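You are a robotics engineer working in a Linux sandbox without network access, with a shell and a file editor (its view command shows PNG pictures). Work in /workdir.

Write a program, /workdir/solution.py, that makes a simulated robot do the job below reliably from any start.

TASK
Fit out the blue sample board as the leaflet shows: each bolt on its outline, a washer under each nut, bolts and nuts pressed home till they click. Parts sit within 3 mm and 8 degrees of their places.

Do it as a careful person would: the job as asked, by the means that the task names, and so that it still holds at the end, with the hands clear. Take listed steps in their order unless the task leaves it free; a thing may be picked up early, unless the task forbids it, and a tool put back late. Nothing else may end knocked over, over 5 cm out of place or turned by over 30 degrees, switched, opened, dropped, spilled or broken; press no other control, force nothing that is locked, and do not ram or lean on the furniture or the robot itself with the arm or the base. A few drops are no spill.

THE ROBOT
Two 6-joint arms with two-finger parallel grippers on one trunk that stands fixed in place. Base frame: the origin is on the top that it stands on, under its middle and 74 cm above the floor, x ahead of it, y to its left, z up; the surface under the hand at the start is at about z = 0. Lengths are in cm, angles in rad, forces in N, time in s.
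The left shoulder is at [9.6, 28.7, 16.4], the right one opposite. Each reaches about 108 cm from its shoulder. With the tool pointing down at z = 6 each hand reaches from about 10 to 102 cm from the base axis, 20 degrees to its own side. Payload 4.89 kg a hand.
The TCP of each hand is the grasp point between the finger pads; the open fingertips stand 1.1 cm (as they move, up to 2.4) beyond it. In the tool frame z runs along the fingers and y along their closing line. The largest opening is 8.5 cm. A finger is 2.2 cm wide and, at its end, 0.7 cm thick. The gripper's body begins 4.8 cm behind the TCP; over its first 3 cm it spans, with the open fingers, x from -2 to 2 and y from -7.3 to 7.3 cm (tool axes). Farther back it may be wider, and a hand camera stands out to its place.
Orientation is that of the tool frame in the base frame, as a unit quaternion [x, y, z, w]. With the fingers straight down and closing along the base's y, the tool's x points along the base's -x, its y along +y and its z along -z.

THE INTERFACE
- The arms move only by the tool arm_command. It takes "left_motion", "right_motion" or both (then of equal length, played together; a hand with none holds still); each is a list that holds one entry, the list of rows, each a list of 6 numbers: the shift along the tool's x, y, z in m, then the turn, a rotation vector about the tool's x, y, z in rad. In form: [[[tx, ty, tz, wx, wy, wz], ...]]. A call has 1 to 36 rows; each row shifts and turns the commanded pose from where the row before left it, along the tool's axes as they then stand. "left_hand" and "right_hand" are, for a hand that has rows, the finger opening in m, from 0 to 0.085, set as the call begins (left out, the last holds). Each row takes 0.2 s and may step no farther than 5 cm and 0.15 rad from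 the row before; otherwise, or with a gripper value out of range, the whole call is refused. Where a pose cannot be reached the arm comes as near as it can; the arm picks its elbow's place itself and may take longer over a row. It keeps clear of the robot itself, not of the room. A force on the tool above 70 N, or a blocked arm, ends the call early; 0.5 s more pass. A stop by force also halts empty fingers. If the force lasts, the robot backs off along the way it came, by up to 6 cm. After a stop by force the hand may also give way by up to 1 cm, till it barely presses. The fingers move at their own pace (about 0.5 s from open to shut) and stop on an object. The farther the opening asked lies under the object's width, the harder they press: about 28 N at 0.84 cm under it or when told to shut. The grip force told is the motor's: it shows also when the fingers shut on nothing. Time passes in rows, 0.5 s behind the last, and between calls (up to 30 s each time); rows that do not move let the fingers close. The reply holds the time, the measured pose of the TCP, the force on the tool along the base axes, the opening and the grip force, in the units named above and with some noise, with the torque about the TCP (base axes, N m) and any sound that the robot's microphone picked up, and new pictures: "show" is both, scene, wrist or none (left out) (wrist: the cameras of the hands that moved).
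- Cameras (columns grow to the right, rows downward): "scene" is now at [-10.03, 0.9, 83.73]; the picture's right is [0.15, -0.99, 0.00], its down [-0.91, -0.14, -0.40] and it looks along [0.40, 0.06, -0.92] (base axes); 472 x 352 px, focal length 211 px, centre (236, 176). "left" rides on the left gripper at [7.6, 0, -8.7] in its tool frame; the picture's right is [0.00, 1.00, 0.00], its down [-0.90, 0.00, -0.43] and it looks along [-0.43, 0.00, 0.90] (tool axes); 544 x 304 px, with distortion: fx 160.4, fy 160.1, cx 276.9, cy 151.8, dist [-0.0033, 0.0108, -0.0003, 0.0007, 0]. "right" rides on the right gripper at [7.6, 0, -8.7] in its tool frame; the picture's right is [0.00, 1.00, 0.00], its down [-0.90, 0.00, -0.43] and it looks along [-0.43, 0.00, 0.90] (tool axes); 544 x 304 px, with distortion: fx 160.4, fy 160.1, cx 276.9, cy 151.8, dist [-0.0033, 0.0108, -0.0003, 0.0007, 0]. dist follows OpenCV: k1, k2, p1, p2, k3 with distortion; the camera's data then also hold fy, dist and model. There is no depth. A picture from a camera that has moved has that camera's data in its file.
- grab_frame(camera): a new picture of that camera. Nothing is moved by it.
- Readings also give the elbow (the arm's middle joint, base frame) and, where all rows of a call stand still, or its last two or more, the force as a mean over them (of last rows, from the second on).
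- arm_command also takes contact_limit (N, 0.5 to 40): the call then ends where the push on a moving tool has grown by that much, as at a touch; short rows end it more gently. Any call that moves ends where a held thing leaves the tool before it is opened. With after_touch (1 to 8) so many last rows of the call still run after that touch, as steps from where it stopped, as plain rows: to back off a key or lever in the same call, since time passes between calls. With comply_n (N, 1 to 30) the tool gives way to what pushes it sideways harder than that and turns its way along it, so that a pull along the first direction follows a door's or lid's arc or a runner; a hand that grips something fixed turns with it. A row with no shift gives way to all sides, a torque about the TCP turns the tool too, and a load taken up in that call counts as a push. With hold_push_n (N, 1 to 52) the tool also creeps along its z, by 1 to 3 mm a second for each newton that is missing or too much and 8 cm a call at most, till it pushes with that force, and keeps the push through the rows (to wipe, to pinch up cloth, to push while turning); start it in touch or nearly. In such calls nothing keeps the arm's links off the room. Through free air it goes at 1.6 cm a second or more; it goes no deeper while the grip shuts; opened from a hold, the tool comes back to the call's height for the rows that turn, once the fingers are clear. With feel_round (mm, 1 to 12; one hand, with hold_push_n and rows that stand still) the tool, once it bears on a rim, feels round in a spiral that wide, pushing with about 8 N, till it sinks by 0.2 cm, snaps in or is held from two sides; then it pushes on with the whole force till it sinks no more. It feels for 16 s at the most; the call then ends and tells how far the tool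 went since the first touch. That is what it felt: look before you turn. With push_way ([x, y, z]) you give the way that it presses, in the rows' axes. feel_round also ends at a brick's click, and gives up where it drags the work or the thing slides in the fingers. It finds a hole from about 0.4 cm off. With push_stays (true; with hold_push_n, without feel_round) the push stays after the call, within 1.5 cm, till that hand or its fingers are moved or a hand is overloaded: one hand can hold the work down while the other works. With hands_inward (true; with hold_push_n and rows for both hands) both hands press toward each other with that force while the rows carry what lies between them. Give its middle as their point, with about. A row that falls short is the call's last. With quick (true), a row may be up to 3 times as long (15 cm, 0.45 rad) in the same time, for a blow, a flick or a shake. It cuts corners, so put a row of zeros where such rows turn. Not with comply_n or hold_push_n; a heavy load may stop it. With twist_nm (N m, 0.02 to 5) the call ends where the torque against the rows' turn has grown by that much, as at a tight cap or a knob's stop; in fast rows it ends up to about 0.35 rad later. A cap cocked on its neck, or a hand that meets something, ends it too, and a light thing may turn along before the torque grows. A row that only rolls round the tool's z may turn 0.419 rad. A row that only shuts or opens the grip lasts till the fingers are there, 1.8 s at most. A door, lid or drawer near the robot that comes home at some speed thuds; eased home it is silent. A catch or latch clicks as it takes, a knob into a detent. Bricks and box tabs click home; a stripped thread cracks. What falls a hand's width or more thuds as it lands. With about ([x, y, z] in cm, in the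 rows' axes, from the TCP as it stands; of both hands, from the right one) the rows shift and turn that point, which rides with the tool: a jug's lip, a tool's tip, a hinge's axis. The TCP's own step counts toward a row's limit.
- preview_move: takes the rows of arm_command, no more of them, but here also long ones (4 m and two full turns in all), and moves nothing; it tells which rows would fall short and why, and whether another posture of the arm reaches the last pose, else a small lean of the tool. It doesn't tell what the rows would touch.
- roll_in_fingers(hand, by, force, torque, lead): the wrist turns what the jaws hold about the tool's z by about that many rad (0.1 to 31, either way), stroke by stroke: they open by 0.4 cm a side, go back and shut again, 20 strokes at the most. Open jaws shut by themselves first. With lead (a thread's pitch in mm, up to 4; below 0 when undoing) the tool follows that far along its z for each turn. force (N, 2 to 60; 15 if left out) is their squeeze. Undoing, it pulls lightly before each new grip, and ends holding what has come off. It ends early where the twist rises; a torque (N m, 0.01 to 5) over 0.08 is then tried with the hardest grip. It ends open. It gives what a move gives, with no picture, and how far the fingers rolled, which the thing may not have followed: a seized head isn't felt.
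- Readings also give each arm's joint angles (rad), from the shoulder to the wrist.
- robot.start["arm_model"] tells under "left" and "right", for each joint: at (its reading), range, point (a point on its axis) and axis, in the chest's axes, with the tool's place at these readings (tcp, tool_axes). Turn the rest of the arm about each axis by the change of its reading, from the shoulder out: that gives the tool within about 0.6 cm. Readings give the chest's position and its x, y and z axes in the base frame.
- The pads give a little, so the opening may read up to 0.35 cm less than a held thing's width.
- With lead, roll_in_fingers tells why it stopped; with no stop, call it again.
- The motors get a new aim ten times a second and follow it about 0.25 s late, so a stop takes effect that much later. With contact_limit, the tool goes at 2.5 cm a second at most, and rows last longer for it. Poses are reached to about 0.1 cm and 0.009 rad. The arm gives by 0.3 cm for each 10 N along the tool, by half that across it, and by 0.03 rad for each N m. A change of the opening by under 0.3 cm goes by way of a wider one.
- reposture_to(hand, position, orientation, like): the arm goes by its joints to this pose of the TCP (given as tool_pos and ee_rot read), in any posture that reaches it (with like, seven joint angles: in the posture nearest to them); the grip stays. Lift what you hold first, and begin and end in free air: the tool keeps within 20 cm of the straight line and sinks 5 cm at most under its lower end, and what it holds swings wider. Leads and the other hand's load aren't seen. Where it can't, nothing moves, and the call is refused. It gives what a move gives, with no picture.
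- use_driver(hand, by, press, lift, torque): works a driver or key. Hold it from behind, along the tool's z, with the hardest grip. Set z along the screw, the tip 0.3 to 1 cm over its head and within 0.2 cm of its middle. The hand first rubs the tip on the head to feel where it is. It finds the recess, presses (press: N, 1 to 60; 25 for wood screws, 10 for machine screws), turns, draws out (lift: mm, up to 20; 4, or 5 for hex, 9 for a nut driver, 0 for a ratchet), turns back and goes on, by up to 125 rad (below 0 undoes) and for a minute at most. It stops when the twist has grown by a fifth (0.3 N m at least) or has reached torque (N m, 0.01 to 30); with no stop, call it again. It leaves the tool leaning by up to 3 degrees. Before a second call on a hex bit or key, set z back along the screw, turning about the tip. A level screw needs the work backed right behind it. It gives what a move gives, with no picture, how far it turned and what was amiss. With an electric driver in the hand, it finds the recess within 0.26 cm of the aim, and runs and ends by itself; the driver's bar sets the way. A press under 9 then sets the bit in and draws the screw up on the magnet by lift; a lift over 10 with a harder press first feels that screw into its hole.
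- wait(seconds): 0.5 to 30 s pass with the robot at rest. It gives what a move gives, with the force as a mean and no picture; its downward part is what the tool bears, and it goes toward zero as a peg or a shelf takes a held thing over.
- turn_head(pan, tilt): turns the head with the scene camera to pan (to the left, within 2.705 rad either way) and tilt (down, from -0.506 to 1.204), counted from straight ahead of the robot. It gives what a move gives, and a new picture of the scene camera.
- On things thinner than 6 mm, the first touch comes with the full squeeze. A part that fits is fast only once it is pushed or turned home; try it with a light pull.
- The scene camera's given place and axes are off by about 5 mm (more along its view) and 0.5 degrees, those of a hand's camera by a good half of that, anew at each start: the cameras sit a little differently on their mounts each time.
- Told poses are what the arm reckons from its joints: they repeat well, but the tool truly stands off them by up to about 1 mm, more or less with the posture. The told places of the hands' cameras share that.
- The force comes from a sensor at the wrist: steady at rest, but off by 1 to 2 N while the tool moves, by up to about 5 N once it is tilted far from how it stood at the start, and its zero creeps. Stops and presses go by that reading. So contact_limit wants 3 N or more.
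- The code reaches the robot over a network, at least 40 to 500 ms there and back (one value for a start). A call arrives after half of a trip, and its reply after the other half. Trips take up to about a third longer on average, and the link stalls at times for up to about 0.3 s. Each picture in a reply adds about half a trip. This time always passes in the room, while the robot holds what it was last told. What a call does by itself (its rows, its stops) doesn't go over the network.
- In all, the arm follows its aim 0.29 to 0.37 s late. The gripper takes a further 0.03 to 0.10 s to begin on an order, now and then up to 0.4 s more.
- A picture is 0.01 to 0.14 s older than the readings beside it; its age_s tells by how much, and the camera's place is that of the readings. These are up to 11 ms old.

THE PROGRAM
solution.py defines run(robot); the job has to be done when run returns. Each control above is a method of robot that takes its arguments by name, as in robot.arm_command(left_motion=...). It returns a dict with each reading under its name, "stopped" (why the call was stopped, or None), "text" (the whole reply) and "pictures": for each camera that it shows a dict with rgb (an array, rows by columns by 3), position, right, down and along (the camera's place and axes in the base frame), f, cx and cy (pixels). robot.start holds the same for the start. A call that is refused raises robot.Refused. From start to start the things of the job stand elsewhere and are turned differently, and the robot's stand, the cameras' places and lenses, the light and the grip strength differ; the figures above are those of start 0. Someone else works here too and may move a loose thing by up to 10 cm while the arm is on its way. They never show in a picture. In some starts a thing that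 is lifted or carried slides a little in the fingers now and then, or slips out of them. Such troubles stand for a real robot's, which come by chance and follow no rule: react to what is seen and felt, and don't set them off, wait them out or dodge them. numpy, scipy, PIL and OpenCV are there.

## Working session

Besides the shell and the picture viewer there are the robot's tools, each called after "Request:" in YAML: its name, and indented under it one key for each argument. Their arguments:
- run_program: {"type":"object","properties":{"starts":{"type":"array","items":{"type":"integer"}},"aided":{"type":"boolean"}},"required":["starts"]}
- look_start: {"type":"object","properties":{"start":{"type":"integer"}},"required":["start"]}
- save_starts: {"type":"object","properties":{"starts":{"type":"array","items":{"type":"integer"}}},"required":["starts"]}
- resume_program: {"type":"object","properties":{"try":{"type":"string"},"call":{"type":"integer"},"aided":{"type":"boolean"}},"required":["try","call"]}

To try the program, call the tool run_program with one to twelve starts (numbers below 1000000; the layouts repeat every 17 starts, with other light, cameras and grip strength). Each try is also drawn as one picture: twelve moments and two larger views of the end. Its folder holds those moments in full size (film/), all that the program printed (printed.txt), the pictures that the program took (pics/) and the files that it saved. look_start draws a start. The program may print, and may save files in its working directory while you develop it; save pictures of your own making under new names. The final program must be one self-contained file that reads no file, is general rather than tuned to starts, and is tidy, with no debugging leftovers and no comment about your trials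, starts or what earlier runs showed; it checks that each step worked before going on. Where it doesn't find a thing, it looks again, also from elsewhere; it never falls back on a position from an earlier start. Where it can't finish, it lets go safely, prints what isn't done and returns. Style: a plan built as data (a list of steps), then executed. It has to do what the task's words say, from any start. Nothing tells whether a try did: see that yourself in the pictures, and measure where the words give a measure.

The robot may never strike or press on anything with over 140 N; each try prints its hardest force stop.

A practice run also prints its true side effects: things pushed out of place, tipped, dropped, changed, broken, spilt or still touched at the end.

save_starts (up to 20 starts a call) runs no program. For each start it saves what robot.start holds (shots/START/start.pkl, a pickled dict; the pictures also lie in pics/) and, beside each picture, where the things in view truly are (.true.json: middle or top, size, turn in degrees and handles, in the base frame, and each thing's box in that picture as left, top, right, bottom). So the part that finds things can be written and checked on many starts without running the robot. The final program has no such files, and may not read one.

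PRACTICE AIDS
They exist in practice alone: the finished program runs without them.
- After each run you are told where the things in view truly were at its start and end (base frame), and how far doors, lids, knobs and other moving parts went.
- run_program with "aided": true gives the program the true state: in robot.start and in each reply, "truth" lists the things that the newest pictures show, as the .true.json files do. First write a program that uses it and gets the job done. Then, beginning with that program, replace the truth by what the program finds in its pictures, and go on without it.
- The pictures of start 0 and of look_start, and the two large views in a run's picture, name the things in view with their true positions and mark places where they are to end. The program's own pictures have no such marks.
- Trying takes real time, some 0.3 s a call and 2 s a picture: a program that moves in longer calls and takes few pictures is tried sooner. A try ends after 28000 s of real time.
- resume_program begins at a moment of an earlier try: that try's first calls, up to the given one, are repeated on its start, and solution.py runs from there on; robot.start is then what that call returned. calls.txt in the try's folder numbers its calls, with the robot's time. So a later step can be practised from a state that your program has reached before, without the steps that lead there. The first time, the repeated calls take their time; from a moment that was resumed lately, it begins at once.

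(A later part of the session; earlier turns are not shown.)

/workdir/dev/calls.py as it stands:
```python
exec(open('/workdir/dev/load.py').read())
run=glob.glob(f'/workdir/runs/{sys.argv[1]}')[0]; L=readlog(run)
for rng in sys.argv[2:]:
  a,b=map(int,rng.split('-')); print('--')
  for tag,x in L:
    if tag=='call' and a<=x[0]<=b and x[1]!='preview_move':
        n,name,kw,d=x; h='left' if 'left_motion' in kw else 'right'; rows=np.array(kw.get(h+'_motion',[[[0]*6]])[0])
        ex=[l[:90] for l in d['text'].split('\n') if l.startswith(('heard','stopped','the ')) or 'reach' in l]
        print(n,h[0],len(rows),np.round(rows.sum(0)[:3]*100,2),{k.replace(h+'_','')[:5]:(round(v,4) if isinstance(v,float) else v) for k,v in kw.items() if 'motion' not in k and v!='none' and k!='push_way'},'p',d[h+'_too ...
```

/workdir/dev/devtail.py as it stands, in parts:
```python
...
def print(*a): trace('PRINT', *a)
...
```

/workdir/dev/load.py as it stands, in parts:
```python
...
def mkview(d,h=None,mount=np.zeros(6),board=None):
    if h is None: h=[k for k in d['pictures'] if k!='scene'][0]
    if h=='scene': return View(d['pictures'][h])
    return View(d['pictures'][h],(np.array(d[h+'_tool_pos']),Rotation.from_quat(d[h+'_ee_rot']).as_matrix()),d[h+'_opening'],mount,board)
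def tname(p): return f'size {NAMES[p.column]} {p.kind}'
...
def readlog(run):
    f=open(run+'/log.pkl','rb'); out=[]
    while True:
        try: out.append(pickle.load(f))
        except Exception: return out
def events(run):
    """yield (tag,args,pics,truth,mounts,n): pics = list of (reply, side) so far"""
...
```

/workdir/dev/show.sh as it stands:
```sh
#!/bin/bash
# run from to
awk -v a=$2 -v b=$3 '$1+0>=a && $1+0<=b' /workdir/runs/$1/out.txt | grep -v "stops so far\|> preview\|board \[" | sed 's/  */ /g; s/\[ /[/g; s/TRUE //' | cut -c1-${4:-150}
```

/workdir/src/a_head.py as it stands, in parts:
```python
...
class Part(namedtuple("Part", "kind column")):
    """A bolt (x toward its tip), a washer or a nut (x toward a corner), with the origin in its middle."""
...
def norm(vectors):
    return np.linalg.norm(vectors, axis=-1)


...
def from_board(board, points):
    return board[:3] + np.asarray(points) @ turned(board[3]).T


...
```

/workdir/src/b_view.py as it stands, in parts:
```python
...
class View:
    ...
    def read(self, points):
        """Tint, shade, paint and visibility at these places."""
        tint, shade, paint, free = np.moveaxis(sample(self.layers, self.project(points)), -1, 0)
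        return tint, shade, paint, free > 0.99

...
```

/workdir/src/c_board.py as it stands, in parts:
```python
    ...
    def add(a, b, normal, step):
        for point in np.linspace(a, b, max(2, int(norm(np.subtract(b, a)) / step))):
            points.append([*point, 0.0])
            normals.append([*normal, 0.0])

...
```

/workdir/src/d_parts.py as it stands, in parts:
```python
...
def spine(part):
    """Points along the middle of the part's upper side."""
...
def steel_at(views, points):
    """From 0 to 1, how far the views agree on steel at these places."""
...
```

```bash
cd /workdir && dev/show.sh 015_start58 100 121 130 | grep "cand\|grasp" | head -8; python3 dev/calls.py 015_start60 518-525 | cut -c1-130; python3 - <<'E'
exec(open('/workdir/dev/load.py').read())
last=None
for tag,x in readlog('/workdir/runs/015_start60'):
    if tag=='call' and 450<x[0]<640:
        s=[(t['name'][5:9],t['centre']) for t in x[3].get('truth') or [] if t['name'] in('washer board','size ten washer')]
        if len(s)==2 and s!=last: print(x[0],s); last=s
E
cat dev/t18.py | head -12
```

```text
 110 candidate 0.69 0.69 rival 0.43 [39.27 -4.27 5.41 3.08 0.26] err [0.04 -0.13 0.01] yaw -8 tilt 37
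 113 grasp right -0.38 [0.58 48.3 6.62 2.5 0.26 -0. ] 3.5 [0. 0. 1.26] 0
 119 candidate 0.68 0.68 rival 0.49 [39.35 -4.36 4.75 3.06 0.09] err [-0.05 -0.04 -0.65] yaw -10 tilt 37
 121 grasp right -0.13 [0.58 48.42 6. 2.48 0.09 0. ] 3.5 [0. 0. 1.26] 0
--
518 r 2 [-0.07  0.18  0.41] {} p [42.84, -38.37, 4.09] F [4.0, -0.8, 5.7] T [0.1, 0.17, -0.04] o 4.4 2.1 
519 r 2 [-0.02 -0.08 -0.33] {} p [42.79, -38.28, 4.25] F [-0.1, -1.9, 2.8] T [0.1, 0.14, 0.0] o 4.32 0.0 
520 r 6 [ 0.07 -0.13  1.03] {'conta': 5} p [42.92, -38.32, 4.15] F [0.1, -0.4, 3.3] T [0.07, 0.15, 0.0] o 4.32 0.3 ['stopped in ro
521 r 1 [ 0.   -0.   -0.05] {} p [42.85, -38.33, 4.2] F [0.9, -0.1, 4.4] T [0.07, 0.13, -0.02] o 4.36 0.7 
522 r 3 [0. 0. 0.] {'hand': 0.0496} p [42.85, -38.32, 4.09] F [0.7, -0.3, 0.3] T [0.03, 0.1, 0.0] o 4.96 0.1 
523 r 1 [ 0.01 -0.01 -3.91] {'conta': 15} p [42.83, -38.3, 8.07] F [0.3, -0.4, -0.5] T [0.04, 0.04, -0.01] o 4.96 0.2 
524 r 1 [ 0.   -0.   -3.43] {'conta': 15} p [42.83, -38.31, 11.52] F [0.6, -0.8, 0.2] T [0.13, 0.07, -0.03] o 4.96 0.0 
525 r 1 [0. 0. 0.] {'conta': 15} p [42.82, -38.31, 11.51] F [1.0, -1.0, -0.2] T [0.15, 0.14, -0.03] o 4.96 0.1 
451 [('ten ', [45.3, -37.0, 2.7]), ('r bo', [45.7, -32.3, 1.6])]
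516 [('ten ', [45.1, -37.0, 2.7]), ('r bo', [45.5, -32.3, 1.6])]
517 [('ten ', [44.4, -37.1, 2.7]), ('r bo', [45.0, -32.3, 1.6])]
518 [('ten ', [43.3, -36.9, 2.7]), ('r bo', [44.2, -32.2, 1.6])]
519 [('ten ', [43.4, -36.9, 2.7]), ('r bo', [44.2, -32.1, 1.6])]
522 [('ten ', [44.2, -37.1, 2.4]), ('r bo', [44.2, -32.1, 1.6])]
549 [('ten ', [45.1, -37.4, 1.6]), ('r bo', [44.2, -32.1, 1.6])]
553 [('ten ', [44.0, -37.5, 1.6]), ('r bo', [42.7, -32.2, 1.6])]
554 [('ten ', [43.3, -37.5, 1.6]), ('r bo', [41.9, -32.1, 1.6])]
556 [('ten ', [43.3, -37.4, 1.6]), ('r bo', [42.0, -32.1, 1.6])]
557 [('ten ', [43.1, -37.4, 1.6]), ('r bo', [41.9, -32.1, 1.6])]
593 [('ten ', [42.1, -37.5, 1.6]), ('r bo', [40.7, -32.1, 1.6])]
595 [('ten ', [42.5, -37.5, 1.6]), ('r bo', [41.1, -32.0, 1.6])]
exec(open('/workdir/dev/load.py').read())
S=pickle.load(open('/workdir/dev/picks.pkl','rb')); ims=[]
for a in sys.argv[1:]:
  for run,n,p,pose,pics,t in S:
    if f'{run}:{n}'==a:
        p=Part(*p); V=[mkview(*q) for q in pics]; s,q=settle(p,pose,V); print(q,t)
        for v in V[-3:]:
            pts=placed(frame_of(q),outline(p)[0]); ims+=[tile(v,pts,200,14),tile(v,pts,200,14,tint=True)]
sheet(ims,6)
```

```bash
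cd /workdir && cat > dev/mkpegs.py <<'E'
exec(open('/workdir/dev/load.py').read())
out=[]; seen=set()
for run in sorted(glob.glob('/workdir/runs/01[45]*')):
    for tag,x,pics,T,n in events(run):
        if tag!='stray' or x[2]<3: continue
        for c in range(5):
            seat=from_board(x[3],Part('washer',c).seat)
            if norm((seat-x[1])[:2])>7: continue
            near=[k for k,t in T.items() if 'size' in k and norm(t['centre'][:2]-seat[:2])<(3.5 if 'bolt' in k else 2.5)]
            lab=0 if not near else 1 if near==[tname(Part('washer',c))] and norm(T[near[0]]['centre']-seat)<.4 else None
            key=(run,c,lab,round(norm((seat-x[1])[:2])/4))
            if lab is None or key in seen: continue
            seen.add(key); out.append((run[14:],n,c,lab,norm((seat-x[1])[:2]),x[3],[({k:v for k,v in d.items() if k!='truth'},h,m) for d,h,m in pics[-3:]]))
pickle.dump(out,open('/workdir/dev/pegs.pkl','wb'))
E
python3 dev/mkpegs.py; cat > /tmp/a.py <<'E'
exec(open('/workdir/dev/load.py').read())
R={0:[],1:[]}
for run,n,c,lab,dist,board,pics in pickle.load(open('/workdir/dev/pegs.pkl','rb')):
    p=Part('washer',c); V=[mkview(*a,board) for a in pics]; ring=from_board(board,p.seat+spine(p))
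    S=np.array([steel_at([v],ring) for v in V])
    R[lab].append(f'{run[9:]}c{c}:{S.mean():.2f}/{np.sort(S.mean(1))[0]:.2f}')
for k in R: print(k,' '.join(sorted(R[k],key=lambda s:s.split(':')[1])[-26:]))
E
python3 /tmp/a.py
```

```text
0 56c1:0.07/0.00 41c0:0.07/0.01 43c4:0.07/0.01 43c3:0.08/0.04 41c1:0.10/0.04 37c1:0.11/0.00 39c4:0.12/0.01 56c2:0.13/0.00 41c0:0.15/0.02 35c2:0.16/0.13 60c2:0.17/0.06 42c3:0.20/0.00 45c3:0.23/0.00 60c1:0.24/0.03 35c3:0.24/0.06 60c2:0.25/0.07 59c1:0.27/0.16 42c1:0.31/0.06 60c0:0.31/0.12 60c0:0.31/0.19 60c1:0.36/0.31 52c4:0.37/0.05 52c3:0.40/0.26 35c1:0.43/0.30 39c3:0.52/0.30 39c1:0.63/0.50
1 54c0:0.51/0.09 54c2:0.64/0.29 64c2:0.66/0.52 45c3:0.73/0.54 54c3:0.74/0.56 64c0:0.74/0.57 64c1:0.74/0.66 56c3:0.77/0.67 56c2:0.78/0.66 59c2:0.78/0.66 56c4:0.78/0.67 56c3:0.79/0.71 59c3:0.80/0.66 58c1:0.80/0.69 41c3:0.81/0.69 58c0:0.82/0.70 45c4:0.90/0.77 60c2:0.90/0.79
```

```bash
cd /workdir && wc -l src/* && cat src/a_head.py src/b_view.py
```

```text
  181 src/a_head.py
  116 src/b_view.py
  137 src/c_board.py
  198 src/d_parts.py
  195 src/e_arm.py
   73 src/f_grasp.py
  564 src/g_job.py
 1464 total
"""Fit out the blue sample board: five bolts, then five washers, then five nuts.

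Lengths are in cm, angles in rad and forces in N. A frame is a pair (position, rotation matrix).
The pose of a loose part is (x, y, z, yaw, pitch), that of the board (x, y, z, yaw).
"""
from collections import namedtuple
from contextlib import suppress
from functools import lru_cache
from itertools import groupby, islice, product

import cv2
import numpy as np
from scipy.optimize import least_squares
from scipy.spatial.transform import Rotation

# ---------------------------------------------------------------- the kit

Size = namedtuple("Size", "name thread flats head length washer washer_high nut_high")
SIZES = (
    Size("M10", 1.0, 1.7, 0.64, 6.64, 2.0, 0.20, 0.8),
    Size("M12", 1.2, 1.9, 0.75, 7.25, 2.4, 0.25, 1.0),
    Size("M16", 1.6, 2.4, 1.00, 8.00, 3.0, 0.30, 1.3),
    Size("M20", 2.0, 3.0, 1.25, 9.25, 3.7, 0.30, 1.6),
    Size("M24", 2.4, 3.6, 1.50, 10.5, 4.4, 0.40, 1.9),
)

# The board's x runs from M10 to M24, its y from the pegs to the tips of the bolts.
BOARD_HALF = np.array([16.5, 10.0])
BOARD_TOP = 2.07
BORDER_LINE = (16.17, 9.71)
COLUMN_X = (-12.69, -6.49, -0.29, 5.91, 12.11)
PEG_Y = -5.0
HEAD_Y = -1.4
LEAFLET_HALF_WIDTH, LEAFLET_DEPTH, LEAFLET_LEAN, LEAFLET_HEIGHT = 21.0, 19.0, 13.4, 26.5


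class Part(namedtuple("Part", "kind column")):
    """A bolt (x toward its tip), a washer or a nut (x toward a corner), with the origin in its middle."""

    def __str__(self):
        return f"{self.size.name} {self.kind}"

    @property
    def size(self):
        return SIZES[self.column]

    @property
    def width(self):
        """What the fingers span when they hold it."""
        return {"bolt": self.size.thread, "washer": self.size.washer, "nut": self.size.flats}[self.kind]

    @property
    def height(self):
        return {"bolt": self.size.thread, "washer": self.size.washer_high, "nut": self.size.nut_high}[self.kind]

    @property
    def lying_z(self):
        """Height of its middle over the surface that it lies on."""
        return 0.27 * self.size.flats + 0.23 * self.size.thread if self.kind == "bolt" else self.height / 2

    @property
    def seat(self):
        """Its place, in the board's axes from the middle of the board's face."""
        size, x = self.size, COLUMN_X[self.column]
        if self.kind == "bolt":
            return np.array([x, HEAD_Y + size.length / 2, size.flats / np.sqrt(3) + 0.22])
        return np.array([x, PEG_Y, self.height / 2 + (size.washer_high if self.kind == "nut" else 0.0)])


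# ---------------------------------------------------------------- geometry

UP = np.array([0.0, 0.0, 1.0])
FINGERS_DOWN = np.diag([-1.0, 1.0, -1.0])


def wrap(angle, period=2 * np.pi):
    return (angle + period / 2) % period - period / 2


def norm(vectors):
    return np.linalg.norm(vectors, axis=-1)


def rotation(vector):
    return Rotation.from_rotvec(vector).as_matrix()


def turn_between(axes, other):
    """The rotation vector, in the first axes, that takes them to the other."""
    return Rotation.from_matrix(axes.T @ other).as_rotvec()


def turned(yaw, pitch=0.0):
    """Rotation matrices for a pitch about y followed by a yaw about z."""
    yaw, pitch = np.broadcast_arrays(yaw, pitch)
    c, s, cp, sp = np.cos(yaw), np.sin(yaw), np.cos(pitch), np.sin(pitch)
    entries = [c * cp, -s, c * sp, s * cp, c, s * sp, -sp, 0 * c, cp]
    return np.stack(entries, -1).reshape(yaw.shape + (3, 3))


def pointing_down(yaw, lean=0.0, roll=0.0):
    """Tool axes with the fingers down and the hand camera looking toward yaw."""
    return turned(yaw) @ FINGERS_DOWN @ rotation([roll, lean, 0.0])


def at_height(point, z):
    return np.array([point[0], point[1], z])


def raised(frame, by):
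    return frame[0] + by * UP, frame[1]


def frame_of(pose):
    return pose[..., :3], turned(pose[..., 3], pose[..., 4])


def placed(frame, points):
    """Points given in one frame, or in a stack of frames, in the base's axes."""
    return frame[0][..., None, :] + points @ np.swapaxes(frame[1], -1, -2)


def from_board(board, points):
    return board[:3] + np.asarray(points) @ turned(board[3]).T


def to_board(board, points):
    return (np.asarray(points) - board[:3]) @ turned(board[3])


def over_board(board, points):
    return np.all(np.abs(to_board(board, points[..., :3])[..., :2]) < BOARD_HALF, -1)


def grid(*axes):
    return np.stack(np.meshgrid(*axes, indexing="ij"), -1).reshape(-1, len(axes)).astype(float)


def circle(count):
    angles = np.arange(count) * 2 * np.pi / count
    return np.stack([np.cos(angles), np.sin(angles), 0 * angles], -1)


def segment_distance(points, a, b):
    a, b = np.asarray(a, float), np.asarray(b, float)
    along = np.clip((points - a) @ (b - a) / max((b - a) @ (b - a), 1e-9), 0, 1)
    return norm(points - a - along[..., None] * (b - a))


def climb(score, start, spread, rounds=9, count=120):
    """Maximise a vectorised score by sampling ever closer round the best samples."""
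    random = np.random.default_rng(0)
    best, spread = np.array(start, float), np.array(spread, float)
    for _ in range(rounds):
        steps = random.normal(size=(count // 2, len(best))) * spread
        samples = np.vstack([best, best + steps, best - steps])
        best = samples[np.argsort(-score(samples))[:5]].mean(0)
        spread *= 0.7
    return best


def fingertip(opening):
    """How far the fingertips stand beyond the TCP: they swing on links as the gripper closes."""
    link = 5.7
    return 2.4 - 0.92 * (link - np.sqrt(link ** 2 - (opening / 2 - 0.5) ** 2))


def hand_pieces(opening):
    """The corners of the convex pieces of the gripper, in the tool frame."""
    y, z = opening / 2, fingertip(opening)
    outlines = (
        (1.1, [(y, z), (y + 0.7, z), (y + 1.4, z - 1.9), (y + 1.4, z - 3.8), (y, z - 3.8)]),
        (1.5, [(y, z - 3.8), (y + 1.6, z - 3.6), (y + 3.2, z - 4.8), (y + 3.2, z - 5.8), (y, z - 5.8)]),
        (2.0, [(y + 0.1, z - 4.2), (y + 1.5, z - 4.2), (y + 3.1, z - 5.3), (6.9, -9.0), (0.6, -8.0)]),
    )
    palm = [np.vstack([circle(12) * (3.3, 3.6, 0) - 5.9 * UP, circle(12) * (3.9, 4.3, 0) - 9.0 * UP]),
            grid([-1.6, 1.6], [-2.1, 2.1], [-9.0, -5.0])]
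    return palm + [np.array([(x, side * b, c) for x in (-half, half) for b, c in outline])
                   for side in (-1, 1) for half, outline in outlines]


# ---------------------------------------------------------------- pictures

CAMERA_IN_TOOL = np.array([7.62, 0.0, -8.68])


def ramp(value, low, high):
    return np.clip((value - low) / (high - low), 0, 1)


def sample(image, pixels):
    """Bilinear samples of an image; zero outside it."""
    flat = pixels.reshape(-1, 2).astype(np.float32)
    padded = np.zeros((len(flat) // 512 + 1, 512, 2), np.float32)
    padded.reshape(-1, 2)[:len(flat)] = flat
    values = cv2.remap(image, padded, None, cv2.INTER_LINEAR)
    return values.reshape(-1, *image.shape[2:])[:len(flat)].reshape(pixels.shape[:-1] + image.shape[2:])


class View:
    """A picture with its camera's place. Its layers are tint (log of blue over red) and shade (log of
    brightness), both counted from the table's own, how surely the pixel shows paint rather than steel, and
    whether the hand leaves it free."""

    def __init__(self, picture, tool=None, opening=None, mount=np.zeros(6), board=None):
        self.rgb = cv2.GaussianBlur(np.asarray(picture["rgb"], np.float32), (0, 0), 0.6)
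        self.focal = np.array([picture["f"], picture.get("fy", picture["f"])])
        self.centre = np.array([picture["cx"], picture["cy"]])
        self.distortion = picture.get("dist", np.zeros(5))
        told = np.array([picture["right"], picture["down"], picture["along"]]).T
        self.told_axes = Rotation.from_matrix(told).as_matrix()
        self.told_origin = np.array(picture["position"]) if tool is None else tool[0] + tool[1] @ CAMERA_IN_TOOL
        self.tool = tool
        self.set_mount(mount)
        self.layers = self._layers(self._free_pixels(opening, 3 if mount.any() else 13), self._board_pixels(board))

    def set_mount(self, mount):
        """Correct the camera's told place by a shift and a turn in its own axes."""
        self.origin = self.told_origin + self.told_axes @ mount[:3]
        self.axes = self.told_axes @ rotation(mount[3:])

    def project(self, points):
        local = (np.asarray(points) - self.origin) @ self.axes
        depth = np.maximum(local[..., 2], 0.2)
        x, y = local[..., 0] / depth, local[..., 1] / depth
        k1, k2, p1, p2, k3 = self.distortion
        xc, yc = np.clip(x, -2.5, 2.5), np.clip(y, -2.5, 2.5)
        r2 = xc * xc + yc * yc
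        gain = 1 + r2 * (k1 + r2 * (k2 + r2 * k3))
        return self.centre + self.focal * np.stack([x * gain + 2 * p1 * xc * yc + p2 * (r2 + 2 * xc * xc),
                                                    y * gain + 2 * p2 * xc * yc + p1 * (r2 + 2 * yc * yc)], -1)

    def read(self, points):
        """Tint, shade, paint and visibility at these places."""
        tint, shade, paint, free = np.moveaxis(sample(self.layers, self.project(points)), -1, 0)
        return tint, shade, paint, free > 0.99

    def detail(self, points):
        """Weight of this view for these places: grows with the pixels it has for a level square cm."""
        offset = self.origin - points
        return (offset[..., 2] / norm(offset) ** 3 * 400) ** 2

    def shows_ground(self, points, on_board):
        """Whether the bare board, or else the bare table, shows at these places."""
        tint, shade, _, seen = self.read(points)
        return seen & np.where(on_board, tint > 0.85, (np.abs(tint) < 0.12) & (shade > -0.9))

    def erase(self, points):
        """Paint table over a thing that has been taken away."""
        mask = np.zeros(self.rgb.shape[:2], np.uint8)
        self._fill(mask, points, 1)
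        self.layers[cv2.dilate(mask, None) > 0, :3] = 0

    def _fill(self, mask, points, value):
        cv2.fillConvexPoly(mask, cv2.convexHull(np.round(self.project(points)).astype(np.int32)), value)

    def _free_pixels(self, opening, margin):
        free = np.ones(self.rgb.shape[:2], np.uint8)
        if self.tool is not None:
            for piece in hand_pieces(opening):
                self._fill(free, placed(self.tool, piece), 0)
        return cv2.erode(free, np.ones((margin, margin), np.uint8))

    def _board_pixels(self, board):
        mask = np.zeros(self.rgb.shape[:2], np.uint8)
        if board is not None:
            self._fill(mask, from_board(board, grid(*((-half, half) for half in BOARD_HALF + 0.2), [0])), 1)
        return mask

    def _layers(self, free, on_board):
        red, green, blue = np.log(np.moveaxis(self.rgb, -1, 0) + 8)
        layers = np.dstack([blue - red, np.log(self.rgb.mean(-1) + 8), green - (red + blue) / 2, free])
        layers = layers.astype(np.float32)
        pixels = self.project(grid(np.arange(-4, 56, 0.7), np.arange(-46, 70, 0.7), [0]))
        top = sample(layers, pixels)
        clipped = sample(self.rgb, pixels)[:, 0] > 245
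        glaring = (clipped * top[:, 3]).sum() > 0.1 * top[:, 3].sum()
        usable = (top[:, 3] > 0.99) & (top[:, 0] > -0.6) & (top[:, 0] < -0.04)
        top = top[usable & ~clipped if (usable & ~clipped).sum() > 100 else usable]
        if len(top):
            counts, edges = np.histogram(top[:, 0], np.arange(-0.62, 0, 0.02))
            commonest = edges[np.convolve(counts, [1, 2, 3, 2, 1], "same").argmax()] + 0.01
            layers[..., :3] -= np.median(top[np.abs(top[:, 0] - commonest) < 0.06, :3], 0)
        if glaring:
            layers[..., 0] *= 1 - ramp(self.rgb[..., 0], 240, 251) * (1 - 0.6 * ramp(blue - red, -0.03, 0))
        # Broad glare is the table's; narrow white highlights are steel.
        narrow = cv2.morphologyEx(layers[..., 1], cv2.MORPH_TOPHAT, np.ones((17, 17), np.uint8))
        highlight = ramp(narrow, 0.15, 0.4) * ramp(self.rgb.min(-1), 190, 225)
        layers[..., 0] += highlight * np.maximum(0.33 - layers[..., 0], 0)
        # The next table is greener than steel; the board's print and pegs are a shade redder.
        tint, _, greenness, _ = np.moveaxis(layers, -1, 0)
        green_over_red = cv2.GaussianBlur(greenness + np.interp(tint, (0, 0.34, 0.6), (0, 0.17, 0.19)), (0, 0), 0.6)
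        printed = on_board * ramp(green_over_red, 0.135, 0.11) * (1 - highlight)
        layers[..., 2] = np.maximum(ramp(greenness, 0.1, 0.17), printed)
        return layers
```

```bash
cd /workdir && cat src/c_board.py
```

```text
# ---------------------------------------------------------------- finding the board

def printed_white(points):
    """Whether the board's face is white at these places: the discs and the outlines of the bolts."""
    white = np.zeros(points.shape[:-1], bool)
    for size, column in zip(SIZES, COLUMN_X):
        x, y = np.abs(points[..., 0] - column), points[..., 1] - HEAD_Y
        white |= np.hypot(x, points[..., 1] - PEG_Y) < size.washer / 2 + 0.23
        white |= (y > 0) & (y < size.length) & (x < np.where(y < size.head, size.flats / 2 + 0.13, size.thread / 2))
    return white


@lru_cache(None)
def printed_edges():
    """Points on the edges of the print, their normals toward the blue, and which lie on the border line."""
    points, normals = [], []

    def add(a, b, normal, step):
        for point in np.linspace(a, b, max(2, int(norm(np.subtract(b, a)) / step))):
            points.append([*point, 0.0])
            normals.append([*normal, 0.0])

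    for size, x in zip(SIZES, COLUMN_X):
        rim = circle(int(size.washer * 12))
        points.extend((x, PEG_Y, 0) + rim * (size.washer / 2 + 0.227))
        normals.extend(rim)
        head, shank = size.flats / 2 + 0.13, size.thread / 2 + 0.028
        add((x - head + 0.3, HEAD_Y - 0.04), (x + head - 0.3, HEAD_Y - 0.04), (0, -1), 0.35)
        for side in (-1, 1):
            add((x + side * head, HEAD_Y + 0.2), (x + side * head, HEAD_Y + size.head - 0.2), (side, 0), 0.25)
            add((x + side * shank, size.head), (x + side * shank, size.length - 3), (side, 0), 0.4)
    first_of_line, (x, y) = len(points), BORDER_LINE
    for side in (-1, 1):
        add((0.5 - x, side * y), (x - 0.5, side * y), (0, -side), 0.5)
        add((side * x, 0.5 - y), (side * x, y - 0.5), (-side, 0), 0.5)
    return np.array(points), np.array(normals), np.arange(len(points)) >= first_of_line


def match_print(view, board, reach):
    """Find the print's edges within reach pixels of where they are expected."""
    points, normals, on_line = printed_edges()
    pixels = view.project(from_board(board, points))
    along = view.project(from_board(board, points + 0.05 * np.cross(UP, normals))) - pixels
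    outward = view.project(from_board(board, points + 0.05 * normals)) - pixels
    across = along[:, ::-1] * (1, -1) / (norm(along)[:, None] + 1e-9)
    scale = (across * outward).sum(1) / 0.05
    across *= np.sign(scale)[:, None]
    offsets = np.arange(-reach - 2.5, reach + 2.51, 0.25)
    line = pixels[:, None] + across[:, None] * offsets[:, None]
    red, layers = sample(view.rgb, line)[..., 0], sample(view.layers, line)
    k = np.arange(10, len(offsets) - 10)
    response = np.where(on_line[:, None], red[:, k] - (red[:, k - 5] + red[:, k + 5]) / 2,
                        red[:, k - 3] - red[:, k + 3])
    plausible = (layers[:, k + 10, 0] > 0.7) & (response > 0.15 * red[:, k + 10])
    plausible &= on_line[:, None] | (red[:, k - 6] > 1.8 * red[:, k + 10])
    rows = np.arange(len(points))
    best = np.clip((response * plausible).argmax(1), 2, len(k) - 3)
    before, peak, after = (response[rows, best + step] for step in (-2, 0, 2))
    found = plausible[rows, best] & (peak >= np.maximum(before, after)) & (layers[..., 3].min(1) > 0.99)
    found &= np.abs(scale) > np.where(on_line, 5.5, 3.5)
    shift = offsets[k[best]] + 0.25 * (before - after) / np.minimum(before - 2 * peak + after, -1e-3)
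    return points[found], (pixels + across * shift[:, None])[found], across[found]


def print_errors(view, board, match):
    points, pixels, across = match
    return ((view.project(from_board(board, points)) - pixels) * across).sum(1)


def softened(errors, scale):
    """Errors bent so that, squared, outliers weigh little."""
    return scale * np.sign(errors) * np.sqrt(np.log1p((errors / scale) ** 2))


def track_board(view, board):
    """The board's exact pose from a hand camera, starting at a near guess; None if it isn't there."""
    for reach in (7, 4, 2, 2):
        match = match_print(view, board, reach)
        if len(match[0]) < 50:
            return None
        board = least_squares(lambda pose: np.append(softened(print_errors(view, pose, match), reach / 5),
                                                     15 * (pose[2] - BOARD_TOP)), board).x
    agreeing = np.abs(print_errors(view, board, match)) < 0.8
    face = grid(np.arange(-15.5, 16), np.arange(-7.5, 8), [0])
    tint, _, _, seen = view.read(from_board(board, face[~printed_white(face)]))
    trace('      board', np.round(board, 3), agreeing.sum(), round(agreeing.mean(), 2), round((tint[seen] > 0.7).mean(), 2))  #dev
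    return board if agreeing.sum() > 60 and agreeing.mean() > 0.6 and (tint[seen] > 0.7).mean() > 0.55 else None


def spot_board(view):
    """The board's rough pose, from the pattern of blue and white in any picture; None if it shows none."""
    step = 0.5
    xs, ys, span = np.arange(-12, 78, step), np.arange(-62, 62, step), np.arange(-21, 21.1, step)
    tint, _, _, seen = view.read(grid(xs, ys, [BOARD_TOP]))
    blue = ((2 * ramp(tint, 0.55, 0.95) - 1) * seen).reshape(len(xs), len(ys)).astype(np.float32)
    best, pose = 0.2, None
    for yaw in np.radians(np.arange(0, 360, 2.5)):
        local = grid(span, span, [0]) @ turned(yaw)
        outside = (np.abs(local[:, :2]) - BOARD_HALF).max(1)
        pattern = np.where(outside < 0, np.where(printed_white(local), -2.0, 1.0), -1.0 * (outside < 1.5))
        pattern = (pattern / np.abs(pattern).sum()).reshape(len(span), -1).astype(np.float32)
        _, score, _, (j, i) = cv2.minMaxLoc(cv2.matchTemplate(blue, pattern, cv2.TM_CCORR))
        if score > best:
            best, pose = score, np.array([xs[i] - span[0], ys[j] - span[0], BOARD_TOP, yaw])
    trace('      spot', round(best, 2), pose)  #dev
    return pose


def calibrate(views):
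    """The camera's error on its mount and the board's pose, from views of the board with the hand turned
    different ways; None if they don't agree on one board."""
    guess = spot_board(views[-1])
    if guess is None:
        return None

    def board_of(state):
        for view in views:
            view.set_mount(state[:6])
        return np.insert(state[6:], 2, BOARD_TOP)

    def errors(state):
        board = board_of(state)
        return [print_errors(view, board, match) for view, match in zip(views, matches)]

    state, stiffness = np.concatenate([np.zeros(6), guess[[0, 1, 3]]]), np.repeat([1.0, 50.0], 3)
    for reach in (10, 7, 4, 2, 2):
        matches = [match_print(view, board_of(state), reach) for view in views]
        if min(len(match[0]) for match in matches) < 60:
            return None
        state = least_squares(lambda s: np.append(softened(np.concatenate(errors(s)), reach / 5), s[:6] * stiffness),
                              state, x_scale="jac").x
    trace('      calib', np.round(state, 4), [(len(e), round(np.median(np.abs(e)), 2)) for e in errors(state)])  #dev
    if max(np.median(np.abs(error)) for error in errors(state)) > 0.5:
        return None
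    return state[:6], board_of(state)
```

```bash
cd /workdir && cat src/d_parts.py
```

```text
# ---------------------------------------------------------------- finding the parts

EDGE_PIXELS = {"bolt": 1.7, "washer": 1.0, "nut": 1.4}
SPREADS = {"bolt": (0.3, 0.3, 0.35, 0.06, 0.1), "washer": (0.25, 0.25, 0.15, 0, 0), "nut": (0.2, 0.2, 0, 0.3, 0)}
GOOD_FIT = {"bolt": 0.6, "washer": 0.68, "nut": 0.55}


@lru_cache(None)
def outline(part):
    """Points on the rim of the part's upper side, their outward normals, and their weights in each stretch of
    the rim. The lower side and upright faces are left out: they mirror whatever the part lies on."""
    size = part.size
    if part.kind == "bolt":
        shank, head, end = size.thread / 2, 0.53 * size.flats, size.length / 2
        rows = []
        for side in (-1, 1):
            rims = [(x, 0.9 * shank, 0.3, 0, side > 0) for x in np.linspace(size.head + 0.6 - end, end - 0.4, 7)]
            rims += [(0.03 - end, 0.9 * head, angle, -1, 2) for angle in (1.05, 1.25, 1.45)]
            rims += [(end - 0.08, 0.75 * shank, angle, 1, 3) for angle in (1.0, 1.4)]
            rims += [(size.head * k - end, head, 0.2, 0, 4) for k in (0.3, 0.7)]
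            rims += [(size.head * k - end, head, angle, 2 * k - 1, 4) for k in (0, 1) for angle in (0.5, 0.7)]
            rows += [(x, side * radius * np.cos(angle), radius * np.sin(angle), axial, side * (axial == 0), 0, stretch)
                     for x, radius, angle, axial, stretch in rims]
        points, normals, stretch = np.split(np.array(rows), [3, 6], 1)
    else:
        rim, hole = circle(30), circle(12)
        radius = np.full((len(rim), 1), part.width / 2)
        if part.kind == "nut":
            radius[:, 0] /= np.cos(np.arange(len(rim)) % 5 * np.pi / 15 - np.pi / 6)
        chamfered = rim * radius - 0.58 * (radius - part.width / 2) * UP
        points = np.vstack([chamfered, hole * 0.5 * size.thread]) + part.height / 2 * UP
        normals, stretch = np.vstack([rim, -hole]), np.minimum(np.arange(42) // 10, 3)[:, None]
    member = stretch == np.unique(stretch)
    return points, normals, member / member.sum(0)


def footprint(part, points):
    """How far these places, in the part's axes, lie outside its shadow."""
    size, x, y = part.size, points[..., 0], np.abs(points[..., 1])
    if part.kind != "bolt":
        return np.hypot(x, y) - part.width * (0.53 if part.kind == "nut" else 0.5)
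    head = np.maximum(np.abs(x + (size.length - size.head) / 2) - size.head / 2, y - 0.53 * size.flats)
    return np.minimum(head, np.maximum(np.abs(x) - size.length / 2, y - size.thread / 2))


def steel(tint, shade, paint):
    return ramp(tint, 0.04, 0.32) * ramp(tint, 0.9, 0.65) * ramp(shade, -1.2, -0.55) * (1 - paint)


def outline_score(part, frames, view):
    """From 0 to 1 for each stretch of the outline, how well the view shows steel inside it and none outside."""
    points, normals, stretches = outline(part)
    pixels = view.project(placed(frames, points))
    outward = view.project(placed(frames, points + 0.05 * normals)) - pixels
    outward *= EDGE_PIXELS[part.kind] / (norm(outward)[..., None] + 1e-9)
    inner, outer = (np.moveaxis(sample(view.layers, pixels + side * outward), -1, 0) for side in (-1, 1))
    seen = inner[3] + outer[3] > 1.98
    if part.kind != "bolt":
        alike = steel(*outer[:3]) * np.exp(np.minimum(outer[1] - inner[1], 0) / 0.5)
        return np.where(seen, steel(*inner[:3]) * (1 - alike), 0.3) @ stretches
    # The flanks of a bolt's head mirror the ground, so any edge counts there; its back has to be steel all along.
    edge = np.tanh(np.hypot(4 * (inner[0] - outer[0]), 1.5 * (inner[1] - outer[1])))
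    score = np.where(stretches[:, 4] > 0, edge, steel(*inner[:3]) * (1 - steel(outer[0], 0, outer[2])))
    *colour, back_seen = view.read(placed(frames, spine(part)))
    back = np.where(back_seen, ramp(steel(*colour), 0.1, 0.6), 0.85).mean(-1, keepdims=True)
    return np.concatenate([np.where(seen, score, 0.3) @ stretches, back ** 4], -1)


def spine(part):
    """Points along the middle of the part's upper side."""
    size = part.size
    if part.kind != "bolt":
        return circle(12) * (part.width + size.thread) / 4 + part.height / 2 * UP
    return grid(np.linspace(size.head + 0.3, size.length - 0.4, 12) - size.length / 2,
                [-0.15 * size.thread, 0.15 * size.thread], [0.4 * size.thread])


def sunk(part, poses):
    """How far these poses would put the part into the table."""
    if part.kind != "bolt":
        return np.maximum(part.height / 2 - poses[..., 2], 0)
    rise = (part.size.length / 2 - 0.3) * np.sin(poses[..., 4])
    return np.maximum(np.maximum(part.size.flats / 2 - 0.8 * rise, part.width / 2 + rise) - poses[..., 2], 0)


def fit_part(part, pose, views, spread):
    """Settle a rough pose in the views that show it best; gives the score and the pose."""
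    points = placed(frame_of(pose), outline(part)[0])
    weights = np.array([np.sqrt(view.detail(pose[:3])) * ramp(view.read(points)[3].mean(), 0.6, 1) for view in views])
    chosen = [k for k in np.argsort(-weights)[:3] if weights[k] > 0.1 * weights.max()]
    if not chosen:
        return 0.0, pose

    def score(poses):
        stretches = sum(weights[k] * outline_score(part, frame_of(poses), views[k]) for k in chosen)
        return np.exp(np.log(stretches / weights[chosen].sum() + 0.05).mean(-1)) - 0.4 * sunk(part, poses)

    pose = climb(score, pose, spread)
    return float(score(pose)), pose


def steel_at(views, points):
    """From 0 to 1, how far the views agree on steel at these places."""
    total, weights = np.zeros(len(points)), 1e-5
    for view in views:
        *colour, seen = view.read(points)
        weight = seen * view.detail(points)
        total, weights = total + weight * steel(*colour), weights + weight
    return (total / weights).astype(np.float32)


def likely_poses(part, views, area, supports, allowed, count):
    """Rough poses where the plan of steel looks most like the part, lying at one of these support heights."""
    step = 0.25
    reach = np.ceil((part.size.length if part.kind == "bolt" else part.width) / 2 + 1.2)
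    xs, ys = (np.arange(low - reach, high + reach, step) for low, high in area)
    span = np.arange(-reach, reach + 0.01, step)
    found = []
    for support in supports:
        z = support + part.lying_z
        plan = steel_at(views, grid(xs, ys, [z + 0.35 * part.height])).reshape(len(xs), -1)
        yaws = np.radians(np.arange(0, 360, 7.5)) if part.kind == "bolt" else [0.0]
        scores = []
        for yaw in yaws:
            local = grid(span, span, [0]) @ turned(yaw)
            outside = footprint(part, local)
            hole = (part.kind != "bolt") & (norm(local) < 0.45 * part.size.thread)
            body, border = (outside < -0.05) & ~hole, ((outside > 0.15) & (outside < 0.8)) + 2 * hole
            pattern = (body / body.sum() - border / border.sum()).reshape(len(span), -1)
            scores.append(cv2.matchTemplate(plan, pattern.astype(np.float32), cv2.TM_CCORR))
        best = np.max(scores, 0)
        for i, j in np.argwhere((best > 0.15) & (best == cv2.dilate(best, np.ones((7, 7))))):
            pose = np.array([xs[i] + reach, ys[j] + reach, z, yaws[np.argmax([s[i, j] for s in scores])], 0.0])
            found.append((best[i, j], pose))
    poses = []
    for _, pose in sorted(found, key=lambda entry: -entry[0]):
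        if len(poses) < count and allowed(pose) and sum(norm(pose[:2] - other[:2]) < 2 for other in poses) < 2:
            poses.append(pose)
    return poses


def thread_at_tip(part, pose, views):
    """From -1 to 1, whether the tip of a bolt in this pose looks darker and bluer than its neck, as a thread does."""
    contrasts = []
    for view in views:
        tint, shade, _, seen = view.read(placed(frame_of(pose), spine(part)))
        threaded = 6 * tint - shade
        contrasts.append((threaded[-8:].mean() - threaded[:8].mean(), seen.all() * view.detail(pose[:3])))
    contrast, weight = np.transpose(contrasts)
    return np.tanh(4 * contrast @ weight / (weight.sum() + 1e-6))


def slid(part, pose, views, other, z):
    """The pose, at this height, in which another part would show where this one does in the view that shows it best."""
    top = pose[:3] + 0.4 * part.height * UP
    ray = max(views, key=lambda view: view.read(top)[3] * view.detail(top)).origin - top
    return np.append(at_height(top + ray / ray[2] * (z + 0.4 * other.height - top[2]), z), pose[3:])


def settle(part, pose, views, askew=False):
    """The best fit near a rough pose, trying a bolt both ways round, and with askew also propped on other things;
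    gives the score and the pose."""
    def refine(start, spread):
        score, found = fit_part(part, start, views, spread)
        if score > 0.35:
            score, found = fit_part(part, found, views, 0.4 * np.array(spread))
        return score, found, 0.04 * thread_at_tip(part, found, views) if part.kind == "bolt" else 0

    ways = (0, np.pi) if part.kind == "bolt" else (0,)
    fits = [refine(np.append(pose[:3], (pose[3] + way, pose[4] * np.cos(way))), SPREADS[part.kind]) for way in ways]
    if askew and max(score for score, _, _ in fits) < GOOD_FIT[part.kind] + 0.15:
        tilts, spread = {"bolt": (product(ways, (-0.3, 0, 0.3)), (0.1, 0.15)),
                         "washer": (product(np.arange(6) * np.pi / 3, [0.5]), (0.5, 0.25)),
                         "nut": ([(0, 0)], (0.3, 0))}[part.kind]
        propped = slid(part, pose, views, part, pose[2] + 0.5)
        for turn, pitch in tilts:
            score, found, bonus = refine(np.append(propped[:3], (pose[3] + turn, pitch)), (0.3, 0.3, 0.5, *spread))
            fits.append((score - 0.05, found, bonus))
    return max(fits, key=lambda fit: fit[0] + fit[2])[:2]


def find_leaflet(view):
    """The pose (x, y, yaw) of the front edge of the leaflet, a bright sheet that leans back."""
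    slope = np.array([LEAFLET_LEAN, 0, LEAFLET_HEIGHT])
    across, up = np.array([0, LEAFLET_HALF_WIDTH, 0]), slope / norm(slope)
    edges = [(k * across + end * slope, (2 * end - 1) * up) for end in (0, 1) for k in np.linspace(-0.9, 0.9, 9)]
    edges += [(k * slope + side * across, (0, side, 0)) for side in (-1, 1) for k in np.linspace(0.05, 0.95, 8)]
    points, normals = np.moveaxis(np.array(edges, float), 1, 0)

    def score(poses):
        frames = poses * (1, 1, 0), turned(poses[:, 2])
        inner, outer = (view.read(placed(frames, points + side * 0.8 * normals))[1] for side in (-1, 1))
        return (np.tanh((inner - outer) / 0.2) * ramp(inner, -0.3, 0.05)).mean(1)

    poses = grid(np.arange(30, 66), np.arange(-30, 35), np.arange(-0.28, 0.29, 0.07))
    return climb(score, poses[score(poses).argmax()], (0.5, 0.5, 0.03))
```

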